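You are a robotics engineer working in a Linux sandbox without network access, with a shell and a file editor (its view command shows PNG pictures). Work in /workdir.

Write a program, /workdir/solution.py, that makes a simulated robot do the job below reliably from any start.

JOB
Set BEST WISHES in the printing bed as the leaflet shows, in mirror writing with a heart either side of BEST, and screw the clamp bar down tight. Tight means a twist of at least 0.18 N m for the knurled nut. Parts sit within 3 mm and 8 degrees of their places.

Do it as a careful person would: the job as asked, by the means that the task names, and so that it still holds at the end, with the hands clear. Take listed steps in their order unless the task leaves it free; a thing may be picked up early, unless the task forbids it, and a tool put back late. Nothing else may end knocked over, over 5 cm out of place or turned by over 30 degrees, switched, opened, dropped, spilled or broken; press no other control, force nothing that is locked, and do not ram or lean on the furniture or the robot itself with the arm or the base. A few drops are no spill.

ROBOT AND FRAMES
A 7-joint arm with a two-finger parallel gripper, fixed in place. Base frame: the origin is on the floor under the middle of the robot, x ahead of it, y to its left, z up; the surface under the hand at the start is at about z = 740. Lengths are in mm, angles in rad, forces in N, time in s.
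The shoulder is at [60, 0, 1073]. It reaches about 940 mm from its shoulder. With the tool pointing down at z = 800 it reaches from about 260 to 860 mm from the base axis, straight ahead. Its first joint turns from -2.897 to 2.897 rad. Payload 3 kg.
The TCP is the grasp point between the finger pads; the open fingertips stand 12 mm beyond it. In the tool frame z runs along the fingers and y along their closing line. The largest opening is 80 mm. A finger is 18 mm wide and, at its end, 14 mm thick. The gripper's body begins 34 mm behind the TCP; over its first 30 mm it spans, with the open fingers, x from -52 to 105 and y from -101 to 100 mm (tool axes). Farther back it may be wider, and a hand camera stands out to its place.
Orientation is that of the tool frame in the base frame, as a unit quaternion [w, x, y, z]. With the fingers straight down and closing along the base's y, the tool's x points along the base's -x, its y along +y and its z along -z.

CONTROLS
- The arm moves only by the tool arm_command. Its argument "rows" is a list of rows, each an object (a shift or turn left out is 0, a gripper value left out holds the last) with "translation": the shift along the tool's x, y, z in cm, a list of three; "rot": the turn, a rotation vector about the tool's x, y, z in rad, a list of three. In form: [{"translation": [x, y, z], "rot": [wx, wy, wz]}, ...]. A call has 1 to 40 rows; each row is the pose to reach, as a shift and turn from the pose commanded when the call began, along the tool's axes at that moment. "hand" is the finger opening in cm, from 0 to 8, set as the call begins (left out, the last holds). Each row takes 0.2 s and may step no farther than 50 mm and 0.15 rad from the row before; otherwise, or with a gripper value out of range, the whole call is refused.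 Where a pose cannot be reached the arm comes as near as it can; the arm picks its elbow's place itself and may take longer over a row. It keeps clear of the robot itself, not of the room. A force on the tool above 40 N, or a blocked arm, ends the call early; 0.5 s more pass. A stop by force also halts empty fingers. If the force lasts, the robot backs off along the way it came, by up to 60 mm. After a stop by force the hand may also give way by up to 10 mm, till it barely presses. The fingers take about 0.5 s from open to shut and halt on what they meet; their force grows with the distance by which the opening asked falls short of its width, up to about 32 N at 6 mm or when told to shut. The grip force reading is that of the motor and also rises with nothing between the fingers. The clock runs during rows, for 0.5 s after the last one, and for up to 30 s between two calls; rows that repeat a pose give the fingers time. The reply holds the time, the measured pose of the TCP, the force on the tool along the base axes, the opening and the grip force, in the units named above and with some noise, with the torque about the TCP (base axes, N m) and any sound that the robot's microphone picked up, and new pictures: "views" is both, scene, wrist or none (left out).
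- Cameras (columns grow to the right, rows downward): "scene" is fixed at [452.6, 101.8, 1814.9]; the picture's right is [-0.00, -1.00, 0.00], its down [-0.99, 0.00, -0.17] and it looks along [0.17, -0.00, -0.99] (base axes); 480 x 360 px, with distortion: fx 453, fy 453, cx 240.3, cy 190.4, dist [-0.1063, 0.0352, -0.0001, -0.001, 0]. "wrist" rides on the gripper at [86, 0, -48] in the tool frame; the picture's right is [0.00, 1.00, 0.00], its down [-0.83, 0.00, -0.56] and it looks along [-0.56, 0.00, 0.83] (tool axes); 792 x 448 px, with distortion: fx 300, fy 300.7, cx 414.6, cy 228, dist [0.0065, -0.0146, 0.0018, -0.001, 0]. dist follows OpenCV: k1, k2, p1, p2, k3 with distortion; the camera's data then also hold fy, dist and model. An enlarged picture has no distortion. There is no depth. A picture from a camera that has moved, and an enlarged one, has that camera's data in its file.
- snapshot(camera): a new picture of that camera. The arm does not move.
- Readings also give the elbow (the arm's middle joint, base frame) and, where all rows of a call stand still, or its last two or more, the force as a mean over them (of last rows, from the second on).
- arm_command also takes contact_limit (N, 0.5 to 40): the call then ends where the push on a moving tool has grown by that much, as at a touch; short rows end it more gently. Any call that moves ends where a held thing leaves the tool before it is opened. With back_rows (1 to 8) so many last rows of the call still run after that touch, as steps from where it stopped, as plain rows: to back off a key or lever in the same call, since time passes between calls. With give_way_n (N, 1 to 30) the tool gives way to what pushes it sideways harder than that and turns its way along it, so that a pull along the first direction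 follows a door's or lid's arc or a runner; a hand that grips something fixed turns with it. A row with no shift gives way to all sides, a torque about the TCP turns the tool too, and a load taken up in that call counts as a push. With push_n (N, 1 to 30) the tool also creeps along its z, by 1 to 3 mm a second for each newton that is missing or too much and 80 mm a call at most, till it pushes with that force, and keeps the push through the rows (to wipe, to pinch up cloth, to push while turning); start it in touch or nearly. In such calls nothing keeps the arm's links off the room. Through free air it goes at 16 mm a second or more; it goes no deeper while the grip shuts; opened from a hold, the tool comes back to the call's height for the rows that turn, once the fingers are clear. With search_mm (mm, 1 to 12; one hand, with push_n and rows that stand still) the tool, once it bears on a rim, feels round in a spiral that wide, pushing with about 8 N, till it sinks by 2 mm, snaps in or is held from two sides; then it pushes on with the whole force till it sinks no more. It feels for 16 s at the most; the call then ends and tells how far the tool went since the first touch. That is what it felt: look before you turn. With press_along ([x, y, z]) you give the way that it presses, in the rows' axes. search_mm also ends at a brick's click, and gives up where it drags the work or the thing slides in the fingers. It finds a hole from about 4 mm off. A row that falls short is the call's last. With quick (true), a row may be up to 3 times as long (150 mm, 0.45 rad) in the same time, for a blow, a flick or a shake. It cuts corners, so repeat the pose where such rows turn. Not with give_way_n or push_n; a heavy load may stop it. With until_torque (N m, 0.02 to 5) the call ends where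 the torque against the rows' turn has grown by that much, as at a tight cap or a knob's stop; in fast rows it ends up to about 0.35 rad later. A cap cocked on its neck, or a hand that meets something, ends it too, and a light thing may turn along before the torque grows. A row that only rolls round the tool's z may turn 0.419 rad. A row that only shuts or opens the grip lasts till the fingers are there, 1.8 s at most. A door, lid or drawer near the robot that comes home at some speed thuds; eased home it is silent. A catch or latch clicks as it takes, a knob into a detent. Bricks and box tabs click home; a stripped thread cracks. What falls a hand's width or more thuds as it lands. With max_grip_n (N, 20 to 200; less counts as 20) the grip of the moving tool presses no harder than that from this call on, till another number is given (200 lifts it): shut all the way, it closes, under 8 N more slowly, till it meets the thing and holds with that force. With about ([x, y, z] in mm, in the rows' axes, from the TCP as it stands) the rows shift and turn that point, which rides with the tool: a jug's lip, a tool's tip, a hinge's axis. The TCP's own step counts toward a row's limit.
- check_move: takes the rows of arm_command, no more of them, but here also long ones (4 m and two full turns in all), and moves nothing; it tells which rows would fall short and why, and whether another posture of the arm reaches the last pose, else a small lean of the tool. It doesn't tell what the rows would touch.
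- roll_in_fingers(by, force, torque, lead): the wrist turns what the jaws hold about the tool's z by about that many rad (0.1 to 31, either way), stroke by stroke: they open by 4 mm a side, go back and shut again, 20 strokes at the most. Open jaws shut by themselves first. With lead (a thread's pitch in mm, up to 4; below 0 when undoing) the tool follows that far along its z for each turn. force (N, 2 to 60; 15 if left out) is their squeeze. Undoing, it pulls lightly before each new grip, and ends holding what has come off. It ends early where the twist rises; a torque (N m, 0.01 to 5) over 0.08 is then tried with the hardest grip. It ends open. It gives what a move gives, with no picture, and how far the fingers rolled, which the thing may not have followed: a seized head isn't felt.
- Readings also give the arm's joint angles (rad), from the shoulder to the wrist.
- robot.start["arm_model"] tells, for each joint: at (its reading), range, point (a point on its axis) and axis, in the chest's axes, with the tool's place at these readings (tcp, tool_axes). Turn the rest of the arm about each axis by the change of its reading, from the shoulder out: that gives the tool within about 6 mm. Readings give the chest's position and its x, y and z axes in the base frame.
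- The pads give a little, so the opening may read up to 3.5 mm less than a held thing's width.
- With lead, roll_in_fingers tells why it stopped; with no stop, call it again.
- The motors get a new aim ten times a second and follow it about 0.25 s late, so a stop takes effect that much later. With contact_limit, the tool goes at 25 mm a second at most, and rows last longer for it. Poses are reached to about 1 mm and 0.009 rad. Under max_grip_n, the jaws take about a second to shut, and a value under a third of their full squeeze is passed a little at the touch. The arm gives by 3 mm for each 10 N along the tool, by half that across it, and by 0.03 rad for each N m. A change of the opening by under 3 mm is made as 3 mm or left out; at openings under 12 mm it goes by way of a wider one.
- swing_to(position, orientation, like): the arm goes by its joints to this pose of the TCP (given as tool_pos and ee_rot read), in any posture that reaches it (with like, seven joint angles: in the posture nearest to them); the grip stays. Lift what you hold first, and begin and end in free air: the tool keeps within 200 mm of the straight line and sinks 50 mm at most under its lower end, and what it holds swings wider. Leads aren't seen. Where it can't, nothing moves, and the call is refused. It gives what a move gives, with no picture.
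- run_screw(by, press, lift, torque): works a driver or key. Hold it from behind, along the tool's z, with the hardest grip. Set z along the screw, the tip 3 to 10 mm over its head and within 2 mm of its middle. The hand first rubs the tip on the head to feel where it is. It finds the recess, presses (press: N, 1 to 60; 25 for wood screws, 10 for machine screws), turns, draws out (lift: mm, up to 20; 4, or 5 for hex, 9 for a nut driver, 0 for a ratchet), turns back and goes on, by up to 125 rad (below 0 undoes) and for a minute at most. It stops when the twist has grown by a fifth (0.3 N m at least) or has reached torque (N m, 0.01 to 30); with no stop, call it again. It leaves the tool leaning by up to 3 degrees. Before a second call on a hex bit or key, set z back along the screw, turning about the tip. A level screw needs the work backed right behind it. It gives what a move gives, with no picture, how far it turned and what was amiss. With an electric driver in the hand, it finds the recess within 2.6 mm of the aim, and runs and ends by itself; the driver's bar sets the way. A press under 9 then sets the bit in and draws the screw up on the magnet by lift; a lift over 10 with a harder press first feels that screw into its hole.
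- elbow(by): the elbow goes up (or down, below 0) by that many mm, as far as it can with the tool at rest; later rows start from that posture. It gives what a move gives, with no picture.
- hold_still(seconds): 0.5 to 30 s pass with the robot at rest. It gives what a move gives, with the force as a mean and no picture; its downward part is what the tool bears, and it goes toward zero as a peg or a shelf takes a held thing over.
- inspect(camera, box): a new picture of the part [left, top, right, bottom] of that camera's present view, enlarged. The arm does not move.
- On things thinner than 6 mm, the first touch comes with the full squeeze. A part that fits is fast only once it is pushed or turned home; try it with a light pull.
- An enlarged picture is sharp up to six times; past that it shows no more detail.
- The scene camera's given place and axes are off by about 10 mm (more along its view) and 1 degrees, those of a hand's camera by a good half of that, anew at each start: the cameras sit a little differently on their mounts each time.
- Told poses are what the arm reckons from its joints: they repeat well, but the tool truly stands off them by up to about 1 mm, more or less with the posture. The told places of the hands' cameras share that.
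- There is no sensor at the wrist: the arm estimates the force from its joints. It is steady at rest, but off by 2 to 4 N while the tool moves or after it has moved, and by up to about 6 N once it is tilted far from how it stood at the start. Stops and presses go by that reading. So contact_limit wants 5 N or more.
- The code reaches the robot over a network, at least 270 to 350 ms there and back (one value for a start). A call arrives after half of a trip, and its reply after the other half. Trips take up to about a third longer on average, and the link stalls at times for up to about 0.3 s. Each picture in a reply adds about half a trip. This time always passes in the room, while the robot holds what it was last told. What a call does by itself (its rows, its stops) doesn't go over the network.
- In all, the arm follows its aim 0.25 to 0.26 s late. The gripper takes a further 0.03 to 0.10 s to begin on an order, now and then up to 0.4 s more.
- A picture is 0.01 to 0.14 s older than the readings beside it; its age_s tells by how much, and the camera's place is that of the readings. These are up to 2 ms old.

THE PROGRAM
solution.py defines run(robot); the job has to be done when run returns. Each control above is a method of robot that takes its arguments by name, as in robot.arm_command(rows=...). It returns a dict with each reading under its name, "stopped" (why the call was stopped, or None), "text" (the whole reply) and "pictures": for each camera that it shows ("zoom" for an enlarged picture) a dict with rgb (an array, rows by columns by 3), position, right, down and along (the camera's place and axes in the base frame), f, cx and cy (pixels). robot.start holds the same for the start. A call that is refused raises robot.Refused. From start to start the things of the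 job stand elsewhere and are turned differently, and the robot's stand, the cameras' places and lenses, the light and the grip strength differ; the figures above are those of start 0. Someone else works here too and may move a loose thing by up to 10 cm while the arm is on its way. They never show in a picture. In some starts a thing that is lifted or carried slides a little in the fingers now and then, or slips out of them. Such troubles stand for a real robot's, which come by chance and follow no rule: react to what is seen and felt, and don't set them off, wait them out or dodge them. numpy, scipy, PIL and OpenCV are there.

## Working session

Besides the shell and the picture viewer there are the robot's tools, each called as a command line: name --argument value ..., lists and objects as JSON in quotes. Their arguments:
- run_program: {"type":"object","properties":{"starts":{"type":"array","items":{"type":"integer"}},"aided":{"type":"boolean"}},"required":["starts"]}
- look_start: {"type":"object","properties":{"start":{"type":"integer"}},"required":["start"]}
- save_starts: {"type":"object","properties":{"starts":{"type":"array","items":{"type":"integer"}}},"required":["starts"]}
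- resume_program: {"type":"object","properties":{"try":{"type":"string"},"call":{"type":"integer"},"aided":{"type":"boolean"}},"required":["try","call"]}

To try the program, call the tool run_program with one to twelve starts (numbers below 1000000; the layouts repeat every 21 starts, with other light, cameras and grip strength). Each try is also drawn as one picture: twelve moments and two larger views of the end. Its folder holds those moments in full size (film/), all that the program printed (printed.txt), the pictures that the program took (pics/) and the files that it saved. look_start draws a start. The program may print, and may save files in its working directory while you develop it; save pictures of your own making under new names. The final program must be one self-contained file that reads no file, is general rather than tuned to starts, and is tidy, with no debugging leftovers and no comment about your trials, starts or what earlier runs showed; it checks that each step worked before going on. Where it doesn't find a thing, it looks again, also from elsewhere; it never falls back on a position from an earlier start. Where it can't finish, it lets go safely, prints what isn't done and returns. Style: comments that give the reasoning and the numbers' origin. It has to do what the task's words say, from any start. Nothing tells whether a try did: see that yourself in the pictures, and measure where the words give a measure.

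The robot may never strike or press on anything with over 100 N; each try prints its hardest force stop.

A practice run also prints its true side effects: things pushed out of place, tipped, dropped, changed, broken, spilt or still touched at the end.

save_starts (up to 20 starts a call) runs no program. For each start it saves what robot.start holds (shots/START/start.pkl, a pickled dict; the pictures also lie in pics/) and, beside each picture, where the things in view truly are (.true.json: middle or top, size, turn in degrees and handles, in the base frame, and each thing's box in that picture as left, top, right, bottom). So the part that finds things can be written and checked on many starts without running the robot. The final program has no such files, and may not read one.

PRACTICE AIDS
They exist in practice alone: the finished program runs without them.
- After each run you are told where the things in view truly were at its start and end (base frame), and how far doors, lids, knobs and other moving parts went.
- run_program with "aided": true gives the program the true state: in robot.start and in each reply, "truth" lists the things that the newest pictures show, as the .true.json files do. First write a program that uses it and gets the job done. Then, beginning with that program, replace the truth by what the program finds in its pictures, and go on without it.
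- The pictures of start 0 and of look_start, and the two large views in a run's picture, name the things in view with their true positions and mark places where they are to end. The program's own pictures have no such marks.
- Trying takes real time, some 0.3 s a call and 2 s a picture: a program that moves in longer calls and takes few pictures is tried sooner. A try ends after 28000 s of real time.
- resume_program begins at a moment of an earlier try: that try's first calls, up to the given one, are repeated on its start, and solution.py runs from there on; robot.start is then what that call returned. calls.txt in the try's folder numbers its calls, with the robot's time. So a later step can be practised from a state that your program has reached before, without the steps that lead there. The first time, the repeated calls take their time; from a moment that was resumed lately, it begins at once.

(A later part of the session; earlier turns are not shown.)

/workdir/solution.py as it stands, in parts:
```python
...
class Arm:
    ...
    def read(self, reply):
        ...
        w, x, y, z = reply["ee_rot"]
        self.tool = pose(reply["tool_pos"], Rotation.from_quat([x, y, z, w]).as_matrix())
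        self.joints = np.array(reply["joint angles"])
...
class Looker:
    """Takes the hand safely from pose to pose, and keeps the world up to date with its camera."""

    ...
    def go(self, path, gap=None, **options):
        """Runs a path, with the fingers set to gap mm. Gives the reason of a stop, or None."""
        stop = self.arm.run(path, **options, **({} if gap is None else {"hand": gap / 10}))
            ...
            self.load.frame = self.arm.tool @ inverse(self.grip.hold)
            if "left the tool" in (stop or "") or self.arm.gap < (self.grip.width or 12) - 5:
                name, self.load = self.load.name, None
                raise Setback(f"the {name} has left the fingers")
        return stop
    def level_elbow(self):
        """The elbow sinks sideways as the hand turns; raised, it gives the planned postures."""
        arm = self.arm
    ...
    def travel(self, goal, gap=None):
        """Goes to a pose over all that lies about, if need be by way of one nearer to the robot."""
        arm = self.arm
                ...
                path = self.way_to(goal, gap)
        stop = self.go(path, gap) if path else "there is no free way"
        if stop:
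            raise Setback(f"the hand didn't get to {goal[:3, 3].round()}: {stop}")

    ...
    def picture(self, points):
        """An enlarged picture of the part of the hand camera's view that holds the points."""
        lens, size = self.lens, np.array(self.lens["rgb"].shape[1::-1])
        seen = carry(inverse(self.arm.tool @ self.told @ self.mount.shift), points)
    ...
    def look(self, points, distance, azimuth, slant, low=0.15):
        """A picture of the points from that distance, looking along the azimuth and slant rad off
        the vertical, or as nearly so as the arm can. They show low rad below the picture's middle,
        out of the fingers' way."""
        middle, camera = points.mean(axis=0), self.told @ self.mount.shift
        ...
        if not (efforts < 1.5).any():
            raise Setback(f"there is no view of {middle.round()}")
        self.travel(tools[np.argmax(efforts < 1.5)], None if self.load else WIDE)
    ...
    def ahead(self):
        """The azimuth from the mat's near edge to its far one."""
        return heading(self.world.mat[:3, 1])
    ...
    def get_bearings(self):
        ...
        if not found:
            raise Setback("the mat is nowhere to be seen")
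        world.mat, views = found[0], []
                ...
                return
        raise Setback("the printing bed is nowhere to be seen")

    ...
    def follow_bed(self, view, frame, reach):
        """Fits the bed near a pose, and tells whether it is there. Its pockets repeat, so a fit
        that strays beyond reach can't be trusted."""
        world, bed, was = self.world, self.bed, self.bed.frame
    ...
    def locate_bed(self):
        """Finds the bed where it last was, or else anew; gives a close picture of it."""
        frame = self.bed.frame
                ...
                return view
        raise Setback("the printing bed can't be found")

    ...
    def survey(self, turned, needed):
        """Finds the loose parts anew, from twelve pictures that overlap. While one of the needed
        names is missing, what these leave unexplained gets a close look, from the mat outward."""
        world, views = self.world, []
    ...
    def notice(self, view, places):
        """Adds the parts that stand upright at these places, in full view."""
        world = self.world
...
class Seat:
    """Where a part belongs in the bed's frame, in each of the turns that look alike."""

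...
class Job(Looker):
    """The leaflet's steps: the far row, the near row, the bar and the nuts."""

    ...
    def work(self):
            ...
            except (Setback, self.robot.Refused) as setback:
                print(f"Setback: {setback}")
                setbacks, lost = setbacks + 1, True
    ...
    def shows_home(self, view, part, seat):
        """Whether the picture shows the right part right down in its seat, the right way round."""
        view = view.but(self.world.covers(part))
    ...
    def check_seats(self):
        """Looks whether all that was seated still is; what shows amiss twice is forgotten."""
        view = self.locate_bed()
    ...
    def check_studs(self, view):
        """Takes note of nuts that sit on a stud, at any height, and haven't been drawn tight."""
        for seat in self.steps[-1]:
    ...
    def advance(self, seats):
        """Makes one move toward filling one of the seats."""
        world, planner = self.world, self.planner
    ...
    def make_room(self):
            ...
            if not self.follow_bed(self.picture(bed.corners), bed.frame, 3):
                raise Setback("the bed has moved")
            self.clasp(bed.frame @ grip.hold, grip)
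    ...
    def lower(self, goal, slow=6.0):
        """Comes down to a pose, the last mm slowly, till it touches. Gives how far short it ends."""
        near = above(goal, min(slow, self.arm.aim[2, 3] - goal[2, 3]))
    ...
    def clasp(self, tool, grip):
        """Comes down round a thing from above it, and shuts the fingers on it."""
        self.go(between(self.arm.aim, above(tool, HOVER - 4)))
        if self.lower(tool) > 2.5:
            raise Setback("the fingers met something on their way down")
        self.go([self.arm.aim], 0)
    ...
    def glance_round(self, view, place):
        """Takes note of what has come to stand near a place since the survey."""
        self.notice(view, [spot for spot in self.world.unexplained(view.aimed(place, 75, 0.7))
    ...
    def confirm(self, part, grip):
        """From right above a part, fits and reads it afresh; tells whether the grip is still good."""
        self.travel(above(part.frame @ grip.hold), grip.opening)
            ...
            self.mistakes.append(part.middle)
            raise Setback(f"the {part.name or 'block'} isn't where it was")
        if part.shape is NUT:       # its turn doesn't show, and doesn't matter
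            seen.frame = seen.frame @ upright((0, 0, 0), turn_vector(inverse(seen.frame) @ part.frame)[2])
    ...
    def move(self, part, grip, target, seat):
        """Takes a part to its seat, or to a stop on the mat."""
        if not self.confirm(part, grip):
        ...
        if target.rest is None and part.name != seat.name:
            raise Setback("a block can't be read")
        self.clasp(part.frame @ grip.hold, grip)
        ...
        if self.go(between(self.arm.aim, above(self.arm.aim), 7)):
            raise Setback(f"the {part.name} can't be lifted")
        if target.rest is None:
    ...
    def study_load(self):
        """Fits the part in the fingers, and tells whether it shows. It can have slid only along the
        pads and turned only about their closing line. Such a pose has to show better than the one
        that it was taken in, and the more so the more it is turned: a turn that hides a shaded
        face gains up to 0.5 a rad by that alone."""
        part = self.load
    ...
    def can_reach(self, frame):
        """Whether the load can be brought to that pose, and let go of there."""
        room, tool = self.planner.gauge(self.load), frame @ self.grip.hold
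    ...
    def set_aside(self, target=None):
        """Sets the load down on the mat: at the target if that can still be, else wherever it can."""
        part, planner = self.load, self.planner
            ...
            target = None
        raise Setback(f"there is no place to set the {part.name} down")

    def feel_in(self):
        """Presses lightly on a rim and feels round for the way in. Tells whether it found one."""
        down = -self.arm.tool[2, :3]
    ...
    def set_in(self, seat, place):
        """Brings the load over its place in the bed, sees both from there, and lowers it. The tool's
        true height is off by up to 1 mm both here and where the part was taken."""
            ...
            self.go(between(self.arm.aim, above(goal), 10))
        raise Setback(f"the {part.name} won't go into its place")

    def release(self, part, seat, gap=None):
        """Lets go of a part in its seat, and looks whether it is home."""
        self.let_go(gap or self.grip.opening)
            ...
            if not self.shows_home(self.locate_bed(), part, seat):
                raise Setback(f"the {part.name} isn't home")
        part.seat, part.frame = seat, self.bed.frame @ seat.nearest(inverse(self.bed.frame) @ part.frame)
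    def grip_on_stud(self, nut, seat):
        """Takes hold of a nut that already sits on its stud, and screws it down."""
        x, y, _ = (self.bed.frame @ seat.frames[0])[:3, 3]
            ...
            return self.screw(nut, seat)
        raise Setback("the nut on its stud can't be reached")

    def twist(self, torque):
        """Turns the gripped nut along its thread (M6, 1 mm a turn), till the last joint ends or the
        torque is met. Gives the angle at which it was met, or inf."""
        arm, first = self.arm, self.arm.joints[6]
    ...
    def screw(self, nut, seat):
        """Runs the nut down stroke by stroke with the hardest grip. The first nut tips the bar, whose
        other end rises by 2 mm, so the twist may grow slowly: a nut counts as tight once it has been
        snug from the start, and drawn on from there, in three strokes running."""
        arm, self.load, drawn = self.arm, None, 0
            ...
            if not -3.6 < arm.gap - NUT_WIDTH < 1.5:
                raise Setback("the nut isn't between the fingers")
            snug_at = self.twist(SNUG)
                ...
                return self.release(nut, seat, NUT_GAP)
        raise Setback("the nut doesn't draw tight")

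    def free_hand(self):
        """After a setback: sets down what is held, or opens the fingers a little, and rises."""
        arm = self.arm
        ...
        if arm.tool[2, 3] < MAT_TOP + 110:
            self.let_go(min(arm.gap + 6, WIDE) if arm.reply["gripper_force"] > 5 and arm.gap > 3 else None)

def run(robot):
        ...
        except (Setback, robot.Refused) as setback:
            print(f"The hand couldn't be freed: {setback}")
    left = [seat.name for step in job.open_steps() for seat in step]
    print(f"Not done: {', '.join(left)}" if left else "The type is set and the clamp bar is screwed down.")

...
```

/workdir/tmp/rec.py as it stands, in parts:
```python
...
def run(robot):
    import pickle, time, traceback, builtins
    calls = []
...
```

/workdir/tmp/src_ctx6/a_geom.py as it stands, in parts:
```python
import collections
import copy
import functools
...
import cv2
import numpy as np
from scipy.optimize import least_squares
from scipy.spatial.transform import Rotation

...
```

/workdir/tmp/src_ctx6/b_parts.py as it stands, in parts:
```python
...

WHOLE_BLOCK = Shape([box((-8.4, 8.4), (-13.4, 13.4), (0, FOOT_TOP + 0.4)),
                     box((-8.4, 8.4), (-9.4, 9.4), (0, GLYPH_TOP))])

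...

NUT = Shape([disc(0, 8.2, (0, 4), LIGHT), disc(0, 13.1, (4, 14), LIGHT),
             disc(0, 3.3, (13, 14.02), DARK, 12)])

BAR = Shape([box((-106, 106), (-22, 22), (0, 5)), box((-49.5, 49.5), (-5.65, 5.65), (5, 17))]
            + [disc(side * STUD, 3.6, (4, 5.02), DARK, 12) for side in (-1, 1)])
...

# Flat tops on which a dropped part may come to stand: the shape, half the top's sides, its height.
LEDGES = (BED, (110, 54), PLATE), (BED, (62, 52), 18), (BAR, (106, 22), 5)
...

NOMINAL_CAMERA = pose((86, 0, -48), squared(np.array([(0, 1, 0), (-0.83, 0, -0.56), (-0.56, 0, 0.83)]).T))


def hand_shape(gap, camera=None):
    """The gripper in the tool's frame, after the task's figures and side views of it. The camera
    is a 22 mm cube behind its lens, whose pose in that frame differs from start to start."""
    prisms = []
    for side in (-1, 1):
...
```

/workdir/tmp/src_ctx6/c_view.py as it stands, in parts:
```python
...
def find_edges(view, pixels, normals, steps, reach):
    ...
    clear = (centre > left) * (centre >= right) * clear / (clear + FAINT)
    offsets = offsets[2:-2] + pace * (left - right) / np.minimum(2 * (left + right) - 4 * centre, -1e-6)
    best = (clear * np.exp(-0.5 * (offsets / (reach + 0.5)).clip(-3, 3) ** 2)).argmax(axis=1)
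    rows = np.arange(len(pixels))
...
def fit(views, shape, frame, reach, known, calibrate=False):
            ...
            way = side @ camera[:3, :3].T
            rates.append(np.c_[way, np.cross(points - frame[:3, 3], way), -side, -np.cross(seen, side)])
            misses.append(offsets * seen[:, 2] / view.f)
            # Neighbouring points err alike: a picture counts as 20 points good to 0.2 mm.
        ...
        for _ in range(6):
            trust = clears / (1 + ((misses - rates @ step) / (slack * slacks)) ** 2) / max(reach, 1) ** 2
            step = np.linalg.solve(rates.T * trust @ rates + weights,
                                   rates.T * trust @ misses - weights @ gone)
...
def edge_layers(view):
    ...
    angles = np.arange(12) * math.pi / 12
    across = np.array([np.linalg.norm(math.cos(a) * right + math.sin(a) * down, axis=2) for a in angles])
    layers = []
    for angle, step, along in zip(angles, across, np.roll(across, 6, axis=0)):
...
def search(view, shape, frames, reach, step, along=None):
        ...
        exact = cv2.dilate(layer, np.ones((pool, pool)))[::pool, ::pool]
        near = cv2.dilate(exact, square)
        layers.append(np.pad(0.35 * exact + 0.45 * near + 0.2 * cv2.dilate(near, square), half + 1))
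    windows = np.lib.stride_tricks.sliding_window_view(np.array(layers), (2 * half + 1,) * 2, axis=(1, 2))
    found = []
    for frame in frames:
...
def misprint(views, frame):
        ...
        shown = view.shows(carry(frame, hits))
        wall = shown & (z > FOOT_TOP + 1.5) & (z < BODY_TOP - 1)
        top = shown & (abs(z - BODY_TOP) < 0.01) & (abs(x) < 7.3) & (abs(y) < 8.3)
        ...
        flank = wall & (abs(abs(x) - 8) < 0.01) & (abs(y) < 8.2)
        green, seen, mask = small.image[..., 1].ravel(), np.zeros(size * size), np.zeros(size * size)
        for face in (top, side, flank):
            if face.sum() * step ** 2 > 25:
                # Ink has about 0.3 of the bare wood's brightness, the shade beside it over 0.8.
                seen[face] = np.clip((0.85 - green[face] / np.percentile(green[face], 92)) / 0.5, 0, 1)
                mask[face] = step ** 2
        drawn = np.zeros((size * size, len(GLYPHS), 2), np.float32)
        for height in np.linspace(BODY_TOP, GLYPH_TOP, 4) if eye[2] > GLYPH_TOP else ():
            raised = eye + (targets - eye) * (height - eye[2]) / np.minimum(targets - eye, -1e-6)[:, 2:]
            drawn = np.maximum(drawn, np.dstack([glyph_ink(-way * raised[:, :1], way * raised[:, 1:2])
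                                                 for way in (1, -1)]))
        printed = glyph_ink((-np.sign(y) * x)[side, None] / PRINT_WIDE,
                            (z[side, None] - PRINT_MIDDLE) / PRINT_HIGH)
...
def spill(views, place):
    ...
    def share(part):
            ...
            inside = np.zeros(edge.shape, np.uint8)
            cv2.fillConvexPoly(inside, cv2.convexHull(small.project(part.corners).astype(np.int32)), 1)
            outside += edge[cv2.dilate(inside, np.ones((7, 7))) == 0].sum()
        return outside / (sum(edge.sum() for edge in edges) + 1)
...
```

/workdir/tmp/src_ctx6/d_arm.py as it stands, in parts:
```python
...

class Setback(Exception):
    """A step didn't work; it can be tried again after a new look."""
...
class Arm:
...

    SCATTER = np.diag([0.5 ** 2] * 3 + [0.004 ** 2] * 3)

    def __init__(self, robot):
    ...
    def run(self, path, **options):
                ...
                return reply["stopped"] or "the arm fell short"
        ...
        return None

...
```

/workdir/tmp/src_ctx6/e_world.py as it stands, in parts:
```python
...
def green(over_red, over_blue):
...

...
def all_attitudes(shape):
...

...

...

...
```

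```bash
cd /workdir/tmp && python - <<'E'
from sub import sub
sub('a_geom.py',('import collections\n','''"""Sets BEST WISHES in the printing bed and screws the clamp bar down.

The hand's camera is calibrated on the bed, and every part is found by fitting its shape to the
edges in the pictures. Each part is looked at again before it is taken, while it is held and once
it is seated. A step that doesn't work is a setback: the table is surveyed anew and the job goes
on from what shows. A part that can't go straight to its seat is set down and gripped anew.
"""

import collections
'''))
sub('b_parts.py',
('''NOMINAL_CAMERA = pose((86, 0, -48), squared(np.array([(0, 1, 0), (-0.83, 0, -0.56), (-0.56, 0, 0.83)]).T))


def hand_shape(gap, camera=None):
    """The gripper in the tool's frame, after the task's figures and side views of it. The camera
    is a 22 mm cube behind its lens, whose pose in that frame differs from start to start."""
''','''def hand_shape(gap, camera=None):
    """The gripper in the tool's frame, after the task's figures and side views of it. With the
    pose of the camera's lens in that frame, the camera (a 22 mm cube) and the wrist are added."""
'''),
('''# Flat tops on which''','''# The hand camera's lens in the tool's frame, as the task gives it.
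NOMINAL_CAMERA = pose((86, 0, -48),
                      squared(np.array([(0, 1, 0), (-0.83, 0, -0.56), (-0.56, 0, 0.83)]).T))

# Flat tops on which'''),
('''
WHOLE_BLOCK = Shape(''','''
# All that a block may fill: with its glyph, and 0.4 mm for the error of a fit.
WHOLE_BLOCK = Shape('''),
('''NUT = Shape([''','''# A nut: its collar, its knurled head and its hole. The bar: its plate, its rib and its two holes.
NUT = Shape(['''),
('''(13, 14.02), DARK, 12)])

BAR''','''(13, 14.02), DARK, 12)])
BAR'''))
sub('c_view.py',
('''    offsets = offsets[2:-2] + pace * (left - right) / np.minimum(2 * (left + right) - 4 * centre, -1e-6)
''','''    bend = np.minimum(2 * (left + right) - 4 * centre, -1e-6)    # a parabola through each peak
    offsets = offsets[2:-2] + pace * (left - right) / bend
'''),
('''            rates.append(np.c_[way, np.cross(points - frame[:3, 3], way), -side, -np.cross(seen, side)])
''','''            levers = np.cross(points - frame[:3, 3], way), np.cross(seen, side)
            rates.append(np.c_[way, levers[0], -side, -levers[1]])
'''),
('''            trust = clears / (1 + ((misses - rates @ step) / (slack * slacks)) ** 2) / max(reach, 1) ** 2
''','''            left = (misses - rates @ step) / (slack * slacks)
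            trust = clears / (1 + left ** 2) / max(reach, 1) ** 2
'''),
('''    across = np.array([np.linalg.norm(math.cos(a) * right + math.sin(a) * down, axis=2) for a in angles])
''','''    across = np.array([np.linalg.norm(math.cos(angle) * right + math.sin(angle) * down, axis=2)
                       for angle in angles])
'''),
('''        near = cv2.dilate(exact, square)
''','''        near = cv2.dilate(exact, square)    # an edge one or two steps off still counts, for less
'''),
('''    windows = np.lib.stride_tricks.sliding_window_view(np.array(layers), (2 * half + 1,) * 2, axis=(1, 2))
''','''    windows = sliding_window_view(np.array(layers), (2 * half + 1,) * 2, axis=(1, 2))
'''),
('''        wall = shown & (z > FOOT_TOP''','''        # The faces count up to 0.8 mm from their rims, where the blur begins.
        wall = shown & (z > FOOT_TOP'''),
('''        green, seen, mask = small.image[..., 1].ravel(), np.zeros(size * size), np.zeros(size * size)
''','''        light, (seen, mask) = small.image[..., 1].ravel(), np.zeros((2, size * size))
'''),
('''                seen[face] = np.clip((0.85 - green[face] / np.percentile(green[face], 92)) / 0.5, 0, 1)
''','''                wood = np.percentile(light[face], 92)
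                seen[face] = np.clip((0.85 - light[face] / wood) / 0.5, 0, 1)
'''),
('''            raised = eye + (targets - eye) * (height - eye[2]) / np.minimum(targets - eye, -1e-6)[:, 2:]
            drawn = np.maximum(drawn, np.dstack([glyph_ink(-way * raised[:, :1], way * raised[:, 1:2])
                                                 for way in (1, -1)]))
''','''            rays = targets - eye
            raised = eye + rays * (height - eye[2]) / np.minimum(rays, -1e-6)[:, 2:]
            mirrored = [glyph_ink(-way * raised[:, :1], way * raised[:, 1:2]) for way in (1, -1)]
            drawn = np.maximum(drawn, np.dstack(mirrored))
'''),
('''            cv2.fillConvexPoly(inside, cv2.convexHull(small.project(part.corners).astype(np.int32)), 1)
''','''            hull = cv2.convexHull(small.project(part.corners).astype(np.int32))
            cv2.fillConvexPoly(inside, hull, 1)
'''))
sub('a_geom.py',('import numpy as np\n','import numpy as np\nfrom numpy.lib.stride_tricks import sliding_window_view\n'))
sub('d_arm.py',
('''            self.track(part[-1], settled=not (path or "contact_limit" in options or "until_torque" in options))
''','''            guarded = "contact_limit" in options or "until_torque" in options
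            self.track(part[-1], settled=not (path or guarded))
'''),
('''    SCATTER = np.diag([0.5 ** 2] * 3 + [0.004 ** 2] * 3)
''','''    SCATTER = np.diag([0.5 ** 2] * 3 + [0.004 ** 2] * 3)    # half the task's 1 mm and 0.009 rad
'''))
sub('e_world.py',
('''    """The mat's colour in any light: its logs are 0.30 to 0.46 and 0.13 to 0.28."""
''','''    """The mat's colour. Its logs are 0.33 and 0.20, and the light's cast shifts them by up to 0.1;
    the teal shirt beside it is 0.17 bluer."""
'''),
('''    heights = np.linspace(1, -1, 170)
''','''    heights = np.linspace(1, -1, 170)       # a spiral over the sphere, by the golden angle
'''),
('''        """The heights on which something may stand near a place: the floor, and what lies flat on it."""
''','''        """The heights on which something may stand near a place: the floor, then the ledges."""
'''),
('''            if part.shape is shape and (abs(carry(inverse(part.frame), place)[:2]) < np.add(half, 10)).all():
''','''            beyond = abs(carry(inverse(part.frame), place)[:2]) - half
            if part.shape is shape and (beyond < 10).all():
'''),
('''        rooms = [solid.distance(carry(inverse(frame), points)).min() for solid, frame in self.covers(part)]
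''','''        rooms = [solid.distance(carry(inverse(frame), points)).min()
                 for solid, frame in self.covers(part)]
'''),
('''        """Where the largest blue patch lies, and along which way; or None."""
''','''        """Where the largest blue patch lies, and along which way; or None. The bar's logs are
        0.44 and -0.51, and it covers 580 cells."""
'''),
('''        patches = blobs(colour_map(views, cells, lambda red, blue: (red > 0.25) & (blue < -0.25)), 3)
''','''        mask = colour_map(views, cells, lambda red, blue: (red > 0.25) & (blue < -0.25))
        patches = blobs(mask, 3)
'''),
('''                fill(carry(frame, (shape.corners[:, None] + grid((-4, 4), (-4, 4), [0])).reshape(-1, 3)))
''','''                widened = shape.corners[:, None] + grid((-4, 4), (-4, 4), [0])
                fill(carry(frame, widened.reshape(-1, 3)))
'''),
('''            return fit(views, shape, shifted(flat, -drop * Z), reach, loose((9, 9, 0.15), (0.003, 0.003, 0.3)))
''','''            known = loose((9, 9, 0.15), (0.003, 0.003, 0.3))
            return fit(views, shape, shifted(flat, -drop * Z), reach, known)
'''),
('''        for (shape, angles, count), (ledge, height) in itertools.product(kinds, enumerate(self.levels(place))):
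            middle = view.on_level(view.project(place), height + shape.middle[2])
            found = search(view, shape, [centred(shape, middle, turn(Z * a)) for a in angles], 14, 1.0, -Z)
            for frame in distinct(found, count):
''','''        levels = enumerate(self.levels(place))
        for (shape, angles, count), (ledge, height) in itertools.product(kinds, levels):
            middle = view.on_level(view.project(place), height + shape.middle[2])
            frames = [centred(shape, middle, turn(Z * angle)) for angle in angles]
            for frame in distinct(search(view, shape, frames, 14, 1.0, -Z), count):
'''),
('''        view in turn gives attitudes and a line of sight, the one before it the place on that line."""
''','''        view in turn gives attitudes and a line of sight, and the other one the place on that line.
        Edges that a guess leaves outside its outline count against it."""
'''),
('''        part = max(guesses, key=lambda guess: guess[0] - 0.5 * outside(guess[1]) + self.has_room(guess[1]))[1]
''','''        merits = [score - 0.5 * outside(part) + self.has_room(part) for score, part in guesses]
        part = guesses[np.argmax(merits)][1]
'''))
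sub('f_plan.py',
('''    if shape is BLOCK:      # in the bed, only the printed sides of a block lie free
        kinds''','''    if shape is BLOCK:
        # Closing axis, height, width, cost. In the bed, only the printed sides lie free.
        kinds'''),
('''    return [grip for grip in grips
            if hand(grip.width + 5).distance(carry(inverse(grip.hold), shape.wire)).min() > (1.5 if shape is BAR else 2.4)
            and''','''    least = 1.5 if shape is BAR else 2.4    # the bar's plate lies 1.8 mm under the fingertips
    return [grip for grip in grips
            if hand(grip.width + 5).distance(carry(inverse(grip.hold), shape.wire)).min() > least
            and'''),
('''        """Yields (grip, target) for taking the part from source (None: it is in the hand) to each
        of the targets that it can get to, the easiest first. Pairs are tested only as they come up."""
''','''        """Yields (grip, target) for taking the part from source (None: it is in the hand) to each
        of the targets that it can get to, the easiest first. There are many pairs, so they are
        tested only as they come up."""
'''),
('''        costs += self.whim * np.add.outer(self.dice.random(len(grips)), self.dice.random(len(targets)))
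''','''        costs += self.whim * np.add.outer(*map(self.dice.random, costs.shape))
'''),
('''            costs -= 0.03 * np.einsum("gab,gtab->gt", starts[:, :3, :3], ends[..., :3, :3])  # turn little
''','''            alike = np.einsum("gab,gtab->gt", starts[:, :3, :3], ends[..., :3, :3])
            costs -= 0.03 * alike       # of equal moves, the one that turns least
'''),
('''            wider = 0 if targets[0].rest is None else WIDER
            totals = costs[chunk] + self.efforts(room, ends[chunk], gaps[chunk[0]] + wider, least=0.8)
''','''            opened = gaps[chunk[0]] + (0 if targets[0].rest is None else WIDER)
            totals = costs[chunk] + self.efforts(room, ends[chunk], opened, least=0.8)
'''),
('''        """Up to three places on the mat with room round them, handy for the arm, with costs."""
''','''        """Three places on the mat, with costs: best with 80 mm of room round them, and 490 to
        670 mm from the base, where the arm can lean the hand most ways."""
'''),
('''        points, targets = self.world.obstacles(part), []
        tilts = [0 * X]
        if part.shape is BLOCK and rests is STANDING:
            tilts += [side * tilt for side in (-1, 1) for tilt in (0.2 * X, 0.4 * X, 0.14 * Y, 0.28 * Y)]
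''','''        points, targets, tilts = self.world.on_mat(part), [], [0 * X]
        if part.shape is BLOCK and rests is STANDING:
            tilts += [side * tilt for side in (-1, 1)
                      for tilt in (0.2 * X, 0.4 * X, 0.14 * Y, 0.28 * Y)]
'''),
('''            near = points[(points[:, 2] > MAT_TOP + 1) & (np.linalg.norm(points - spot, axis=1) < 140)]
''','''            near = points[np.linalg.norm(points - spot, axis=1) < 140]
'''),
('''                    targets += [Target(set_down(spot, axes @ turn(tilt)), cost + 2 * np.linalg.norm(tilt), rest)
                                for tilt in tilts]
''','''                    targets += [Target(set_down(spot, axes @ turn(tilt)),
                                       cost + 2 * np.linalg.norm(tilt), rest) for tilt in tilts]
'''),
('''        points = world.obstacles(part)
        points = points[points[:, 2] > MAT_TOP + 1][::4]
''','''        points = world.on_mat(part)[::4]
'''),
('''            for grip, target in itertools.islice(self.moves(part, source, grips, self.stops(part, rests)), 8):
''','''            moves = self.moves(part, source, grips, self.stops(part, rests))
            for grip, target in itertools.islice(moves, 8):
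'''),
('''        if boldness < 3:
            narrow = [grip._replace(opening=min(grip.opening, grip.width + 5)) for grip in grips]
            return self.first_move(part, part.frame, goals, narrow if boldness == 2 else grips, grips)
''','''        if boldness < 2:
            return self.first_move(part, part.frame, goals, grips, grips)
        if boldness == 2:
            narrow = [grip._replace(opening=min(grip.opening, grip.width + 5)) for grip in grips]
            return self.first_move(part, part.frame, goals, narrow, grips)
'''),
(('''    def hardship(''','''    def route('''),'''    def hardship(self, bed):
        """How awkward a bed at that pose is: the upright hand has to reach the far corner pockets
        and the studs, and to turn right round over the studs, best 12 mm clear of the leaflet."""
        def hands(place, count):
            return [bed @ downward(place, 2 * math.pi * k / count) for k in range(count)]

        corners = [hands((side * 2.5 * PITCH, ROW, 33), 2) for side in (-1, 1)]
        studs = [hands((side * STUD, 0, 37), 12) for side in (-1, 1)]
        room = min(self.world.from_walls(carry(tool, self.hand(40).wire))
                   for tools in corners + studs for tool in tools)
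        strains = self.chain.solve([*corners[0], *corners[1], *studs[0][::6], *studs[1][::6]])[1]
        strain = strains.reshape(4, 2).min(axis=1).max()
        return max(strain, (12 - room) / 10) if room > 1 else np.inf

    def better_place(self, bed):
        """A handier pose to which the bed can slide on the mat, or None. It stays well within the
        5 cm and 30 degrees that the task allows."""
        world, found = self.world, []
        points = world.on_mat(bed, *world.seated)
        for x, y, angle in grid(range(-30, 31, 15), range(-40, 11, 10), (-0.2, 0, 0.2)):
            step, distance = np.r_[world.mat[:3, :3] @ (x, y, 0), 0, 0, angle], math.hypot(x, y)
            halfway, goal = nudged(bed.frame, step / 2), nudged(bed.frame, step)
            room = min(BED.distance(carry(inverse(frame), points)).min(initial=9)
                       for frame in (halfway, goal))
            if distance < 43 and room > 4 and world.floor(carry(goal, BED.corners)).min() == MAT_TOP:
                found.append((self.hardship(goal) + distance / 50 + 2 * abs(angle), goal))
        cost, frame = min(found, key=lambda entry: entry[0], default=(np.inf, None))
        return frame if cost < self.hardship(bed.frame) else None

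'''))
sub('e_world.py',('''    def from_walls(''','''    def on_mat(self, *but):
        """Those of the obstacles' points that lie above the mat's top."""
        points = self.obstacles(*but)
        return points[points[:, 2] > MAT_TOP + 1]

    def from_walls('''))
sub('d_arm.py',('''class Setback(''','''def downward(place, angle):
    """The tool's pose with the fingers down, turned by an angle about the vertical."""
    return upright(place, angle) @ pose(axes=DOWN)


class Setback('''))
E
```

```text
(no output)
```

```bash
cd /workdir && cat > tmp/col3.py <<'E'
exec(open('/workdir/tmp/dev.py').read())
rows=[];ims={}
for n in list(range(23))+list(range(500,540)):
    st=pickle.load(open(f'/workdir/shots/{n}/start.pkl','rb')); m=Mount()
    V={k:View.of(p,m) for k,p in st['pictures'].items()}
    f=find_mat(list(V.values()))
    for k,v in V.items():
        r,b=ratios(v.blurred(0))
        P=carry(inverse(f[0]),v.on_level(np.indices(r.shape)[::-1].transpose(1,2,0),MAT_TOP))
        on=(abs(P[...,:2])<MAT_HALF-20).all(-1)&(r>0.18)&(b>0); off=(abs(P[...,0])>MAT_HALF[0]+25)&(abs(P[...,0])<800)&(abs(P[...,1])<300)&(r>0.18)&(b>-0.2)
        if on.sum()<500: continue
        med=np.median(b[on])
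        rows.append([n,k=='wrist',med,np.percentile(b[on],3)-med,off.sum(),*(np.percentile(b[off],[50,90])-med if off.sum()>300 else [np.nan]*2)])
        im=bgr(v); im[green(r,b)]=(0,255,0); ims[n,k=='wrist']=label(im,str(n))
R=np.array(rows); print(np.nanmin(R,0),np.nanmedian(R,0),np.nanmax(R,0),sep='\n')
S=R[np.isfinite(R[:,5])]; S=S[np.argsort(-(S[:,2]+S[:,5]))]; print(S[:10])
mont([cv2.resize(ims[int(s[0]),bool(s[1])],(480,300)) for s in S[:8]],4)
E
python tmp/col3.py
```

```text
[ 0.    0.    0.11 -0.06  0.   -0.24 -0.22]
[ 508.      0.5     0.2    -0.02 2890.5    -0.2    -0.19]
[  539.       1.       0.27    -0.01 20180.      -0.18     0.14]
[[    9.       1.       0.27    -0.03   593.      -0.18    -0.15]
 [  533.       1.       0.27    -0.04  1752.      -0.21     0.14]
 [  529.       1.       0.25    -0.03  4373.      -0.2     -0.16]
 [    9.       0.       0.25    -0.04  4263.      -0.2     -0.18]
 [  507.       0.       0.27    -0.02  2696.      -0.22    -0.21]
 [  528.       0.       0.25    -0.03  4194.      -0.21    -0.19]
 [  518.       0.       0.26    -0.04  3478.      -0.21    -0.2 ]
 [  538.       0.       0.25    -0.03   509.      -0.2     -0.18]
 [  511.       0.       0.25    -0.03   905.      -0.2     -0.19]
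 [  507.       1.       0.25    -0.02 12115.      -0.21    -0.18]]
```

View /workdir/tmp/a.png

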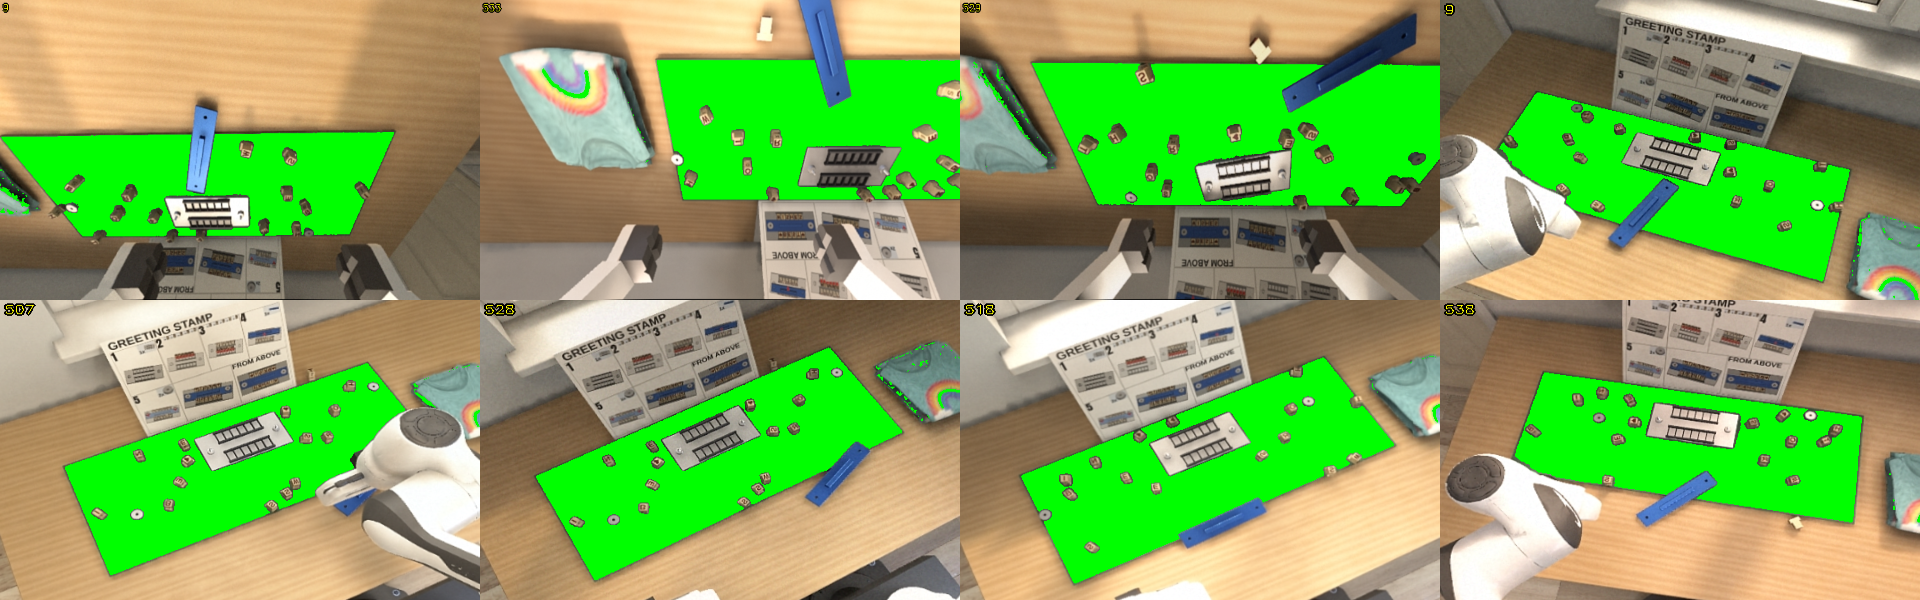

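```bash
cd /workdir && cat > src/g_work.py <<'E'
# ---------------------------------------------------------------------------
# Moving about, looking, and finding out where things are.
# ---------------------------------------------------------------------------

SEEN = 0.38         # a part in a picture scores 0.4 to 0.7; anything else stays under a third
WIDE = 80.0         # the fingers' full opening, at which they hide least


def around(place, reach):
    return place + grid((-reach, reach), (-reach, reach), (-15, 15))


def patch_of(frame, half_x, half_y, height):
    """The corners of a level rectangle about a frame's origin."""
    return carry(frame, grid((-half_x, half_x), (-half_y, half_y), [height]))


def aloof(place, others, distance):
    return all(math.dist(place[:2], other[:2]) > distance for other in others)


class Looker:
    """Takes the hand safely from pose to pose, and keeps the world up to date with its camera."""

    def __init__(self, robot):
        self.robot, self.arm, self.mount, self.world = robot, Arm(robot), Mount(), World()
        self.lens = robot.start["pictures"]["wrist"]
        self.told = inverse(self.arm.tool) @ View.of(self.lens, self.mount).told
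        self.planner = Planner(self.arm.chain, self.world, self.told)
        self.bed, self.mistakes = None, []      # places where a part was taken to be, and wasn't
        self.load, self.grip = None, None       # the part in the fingers, and how they hold it

    # --- moving ---

    def go(self, path, gap=None, **options):
        """Runs a path, with the fingers set to gap mm. Gives the reason of a stop, or None."""
        stop = self.arm.run(path, **options, **({} if gap is None else {"hand": gap / 10}))
        note("   stop", stop[:75], self.arm.reply["force"]) if stop and "torque grew" not in stop else None  #DEV
        if self.load:
            self.load.frame = self.arm.tool @ inverse(self.grip.hold)
            if "left the tool" in (stop or "") or self.arm.gap < (self.grip.width or 12) - 5:
                name, self.load = self.load.name, None
                raise Setback(f"the {name} has left the fingers")
        return stop

    def level_elbow(self):
        """The elbow sinks sideways as the hand turns; raised, it gives the planned postures."""
        arm = self.arm
        if abs(arm.joints[2]) > 0.4:
            was = arm.joints[2]  #DEV
            planned = arm.chain.solve([arm.aim])[0][0]
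            now, best = arm.chain.forward([arm.joints, planned])[1][:, 3, 2]
            if best > now + 5:
                arm.restart(self.robot.elbow(by=0.9 * (best - now)))
            note("   elbow %.2f -> %.2f" % (was, arm.joints[2]), round(best - now), arm.reply["stopped"]) if abs(arm.joints[2]) > 0.6 else None  #DEV

    def travel(self, goal, gap=None):
        """Goes to a pose over all that lies about, if need be by way of one nearer to the robot."""
        distance, angle = apart(self.arm.aim, goal)
        if distance < 15 and angle < 0.2:
            path = between(self.arm.aim, goal)
        else:
            self.level_elbow()
            path = self.way_to(goal, gap)
        if path is None:
            toward = heading(goal[:3, 3])
            halfway = self.way_to(downward(480 * level(toward) + Z * (MAT_TOP + 220), toward), gap)
            note("   detour", halfway is not None)  #DEV
            if halfway and not self.go(halfway, gap):
                self.level_elbow()
                path = self.way_to(goal, gap)
        stop = self.go(path, gap) if path else "there is no free way"
        if stop:
            raise Setback(f"the hand didn't get to {goal[:3, 3].round()}: {stop}")

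    def way_to(self, goal, gap):
        load = self.load and (self.load, self.grip.hold)
        return self.planner.route(self.arm.aim, self.arm.joints, goal, gap or self.arm.gap, load)

    # --- looking ---

    def picture(self, points):
        """An enlarged picture of the part of the hand camera's view that holds the points.
        It is sharp up to six times, so it spans a sixth of the view or more."""
        lens, size = self.lens, np.array(self.lens["rgb"].shape[1::-1])
        seen = carry(inverse(self.arm.tool @ self.told @ self.mount.shift), points)
        pixels = seen[:, :2] / np.maximum(seen[:, 2:], 20) * lens["f"] + (lens["cx"], lens["cy"])
        low, high = pixels.min(axis=0).clip(0, size), pixels.max(axis=0).clip(0, size)
        sides = size * np.clip(((high - low) / size).max(), 0.17, 1)
        corner = ((low + high - sides) / 2).clip(0, size - sides)
        edges = [int(edge) for edge in (*corner, *(corner + sides))]
        picture = self.robot.inspect(camera="wrist", box=edges)["pictures"]["zoom"]
        view = View.of(picture, self.mount)
        self.arm.tool = view.told @ inverse(self.told)
        if self.load:
            self.load.frame = self.arm.tool @ inverse(self.grip.hold)
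        return view.but([(hand_shape(self.arm.gap + 2), self.arm.tool)])    # the pads give

    def look(self, points, distance, azimuth, slant, low=0.15):
        """A picture of the points from that distance, looking along the azimuth and slant rad off
        the vertical, or as nearly so as the arm can. They show low rad below the picture's middle,
        out of the fingers' way."""
        middle, camera = points.mean(axis=0), self.told @ self.mount.shift
        tilt = math.acos(camera[2, 2])
        changes = sorted(grid((0, -0.4, 0.4, -0.8, 0.8), (0, 0.15, -0.15, 0.3, -0.3, 0.5)),
                         key=lambda change: abs(change) @ (1, 2))
        tools, back = [], inverse(self.world.leaflet)
        for way, lean in np.array(changes) + (azimuth, slant):
            axes = turn(Z * way) @ turn(-Y * (lean + low - tilt)) @ DOWN
            eye = middle - distance * (level(way) * math.sin(lean) - Z * math.cos(lean))
            if LEAFLET.cast(carry(back, eye), carry(back, middle[None]))[0][0] > 0.98:
                tools.append(pose(eye - axes @ camera[:3, 3], axes))
        room = self.planner.gauge(self.load)
        easy = self.planner.efforts(room, tools, [WIDE] * len(tools), least=20) < 1.5
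        if not easy.any():
            raise Setback(f"there is no view of {middle.round()}")
        self.travel(tools[easy.argmax()], None if self.load else WIDE)
        return self.picture(points)

    @property
    def ahead(self):
        """The azimuth from the mat's near edge to its far one."""
        return heading(self.world.mat[:3, 1])

    def overview(self, turned=0.0):
        """A picture of the whole mat and its surroundings."""
        return self.look(patch_of(self.world.mat, 560, 260, 0), 480, self.ahead + turned, 0.45)

    # --- the mat, the bed and the camera's mount ---

    def get_bearings(self):
        """Finds the mat, which tells where the leaflet stands, and then the bed."""
        world, pictures = self.world, self.robot.start["pictures"]
        found = find_mat([View.of(picture, self.mount) for picture in pictures.values()])
        for azimuth in (0, 0.8, -0.8, 1.6, -1.6):
            if not found:       # from this height the hand clears the leaflet, wherever that stands
                goal = downward(430 * level(azimuth) + Z * 1150, azimuth)
                self.go(between(self.arm.aim, goal), WIDE, views="wrist")
                found = find_mat([View.of(self.arm.reply["pictures"]["wrist"], self.mount)])
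        if not found:
            raise Setback("the mat is nowhere to be seen")
        world.mat, views = found[0], []
        for turned in (0, 0.5, -0.5):
            views.append(self.overview(turned))
            world.mat, sides = find_mat(views) or found
            if np.allclose(sides, 2 * MAT_HALF, atol=40) and self.calibrate(views[-1]):
                self.planner = Planner(self.arm.chain, world, self.told @ self.mount.shift)
                world.mat, sides = find_mat(views, 2) or found
                note("mat", world.mat[:3, 3], np.degrees(self.ahead), sides)  #DEV
                return
        raise Setback("the printing bed is nowhere to be seen")

    def sight_bed(self, frame):
        """Pictures of the bed from five sides, and where its corners lie in each of them. With
        the mount not yet known, it may seem 30 mm off, 10 mm higher or lower and a little turned."""
        views, corners = [], []
        guesses = [nudged(frame, (0, 0, rise, 0, 0, angle))
                   for rise, angle in grid((-10, 0, 10), (-0.03, 0, 0.03))]
        for turned, slant, low in ((0, 0.55, 0.25), (-1.5, 0.35, 0.15), (0, 0.1, 0.2),
                                   (1.5, 0.6, 0.15), (2.6, 0.2, 0.25)):
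            try:
                points = patch_of(frame, 125, 70, PLATE)
                view = self.look(points, 290, self.ahead + turned, slant, low)
            except Setback:
                continue
            alone = fit([view], BED, search(view, BED, guesses, 30, 1.5)[0][1], 6, loose(20, 0.03))
            if support([view], BED, alone) > SEEN:
                views.append(view)
                corners.append(view.project(carry(alone, BED.corners)))
        return views, corners

    def calibrate(self, overview):
        """Finds the bed and the camera's mount together, and tells whether that worked: pictures
        from all round agree on one bed, flat on the mat, only with the mount as it truly is."""
        self.mount.shift = np.eye(4)
        rough = self.world.find_bed(overview)[1]
        rough = fit([overview], BED, rough, 6, loose((20, 20, 8), (0.01, 0.01, 0.2)))
        views, corners = self.sight_bed(rough)
        if len(views) < 4:
            return False

        def misses(unknown):
            self.mount.shift = nudged(np.eye(4), unknown[:6])
            points = carry(upright((*unknown[6:8], MAT_TOP), unknown[8]), BED.corners)
            return np.ravel([view.project(points) - seen for view, seen in zip(views, corners)])

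        first = [*[0] * 6, *rough[:2, 3], heading(rough[:3, 0])]
        best = least_squares(misses, first, loss="soft_l1", x_scale="jac").x
        self.mount.shift = nudged(np.eye(4), best[:6])
        frame = fit(views, BED, upright((*best[6:8], MAT_TOP), best[8]), 2,
                    loose((9, 9, 0.3), (0.002, 0.002, 0.1)), calibrate=True)
        note("calibrated", np.array([support([view], BED, frame) for view in views]), frame[:3, 3], difference(self.mount.shift, np.eye(4)) * [1, 1, 1, 1e3, 1e3, 1e3])  #DEV
        if min(support([view], BED, frame) for view in views) > SEEN:
            self.bed = Part("bed", frame)
            self.world.parts = [self.bed]
        return self.bed is not None

    def follow_bed(self, view, frame, reach):
        """Fits the bed near a pose, and tells whether it is there. Its pockets repeat, so a fit
        that strays beyond reach can't be trusted."""
        world, bed, was = self.world, self.bed, self.bed.frame
        world.shift(bed, frame)
        view = view.but(world.covers(bed))
        found = world.refit([view], BED, frame, reach)
        score = support([view], BED, found)
        there = score > SEEN and apart(found, frame)[0] < reach
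        note("   bed %.2f" % score, (inverse(was) @ found)[:3, 3], "%.1f deg" % np.degrees(turn_vector(inverse(was) @ found)[2]), "" if there else "LOST")  #DEV
        world.shift(bed, found if there else was)
        return there

    def locate_bed(self):
        """Finds the bed where it last was, or else anew; gives a close picture of it."""
        frame = self.bed.frame
        for attempt, turned in enumerate((0, 0, 0.6, -0.6)):
            if attempt:
                frame = self.world.find_bed(self.overview(turned))[1]
                frame = frame if frame[:3, 0] @ self.bed.frame[:3, 0] > 0 else frame @ HALF_TURN
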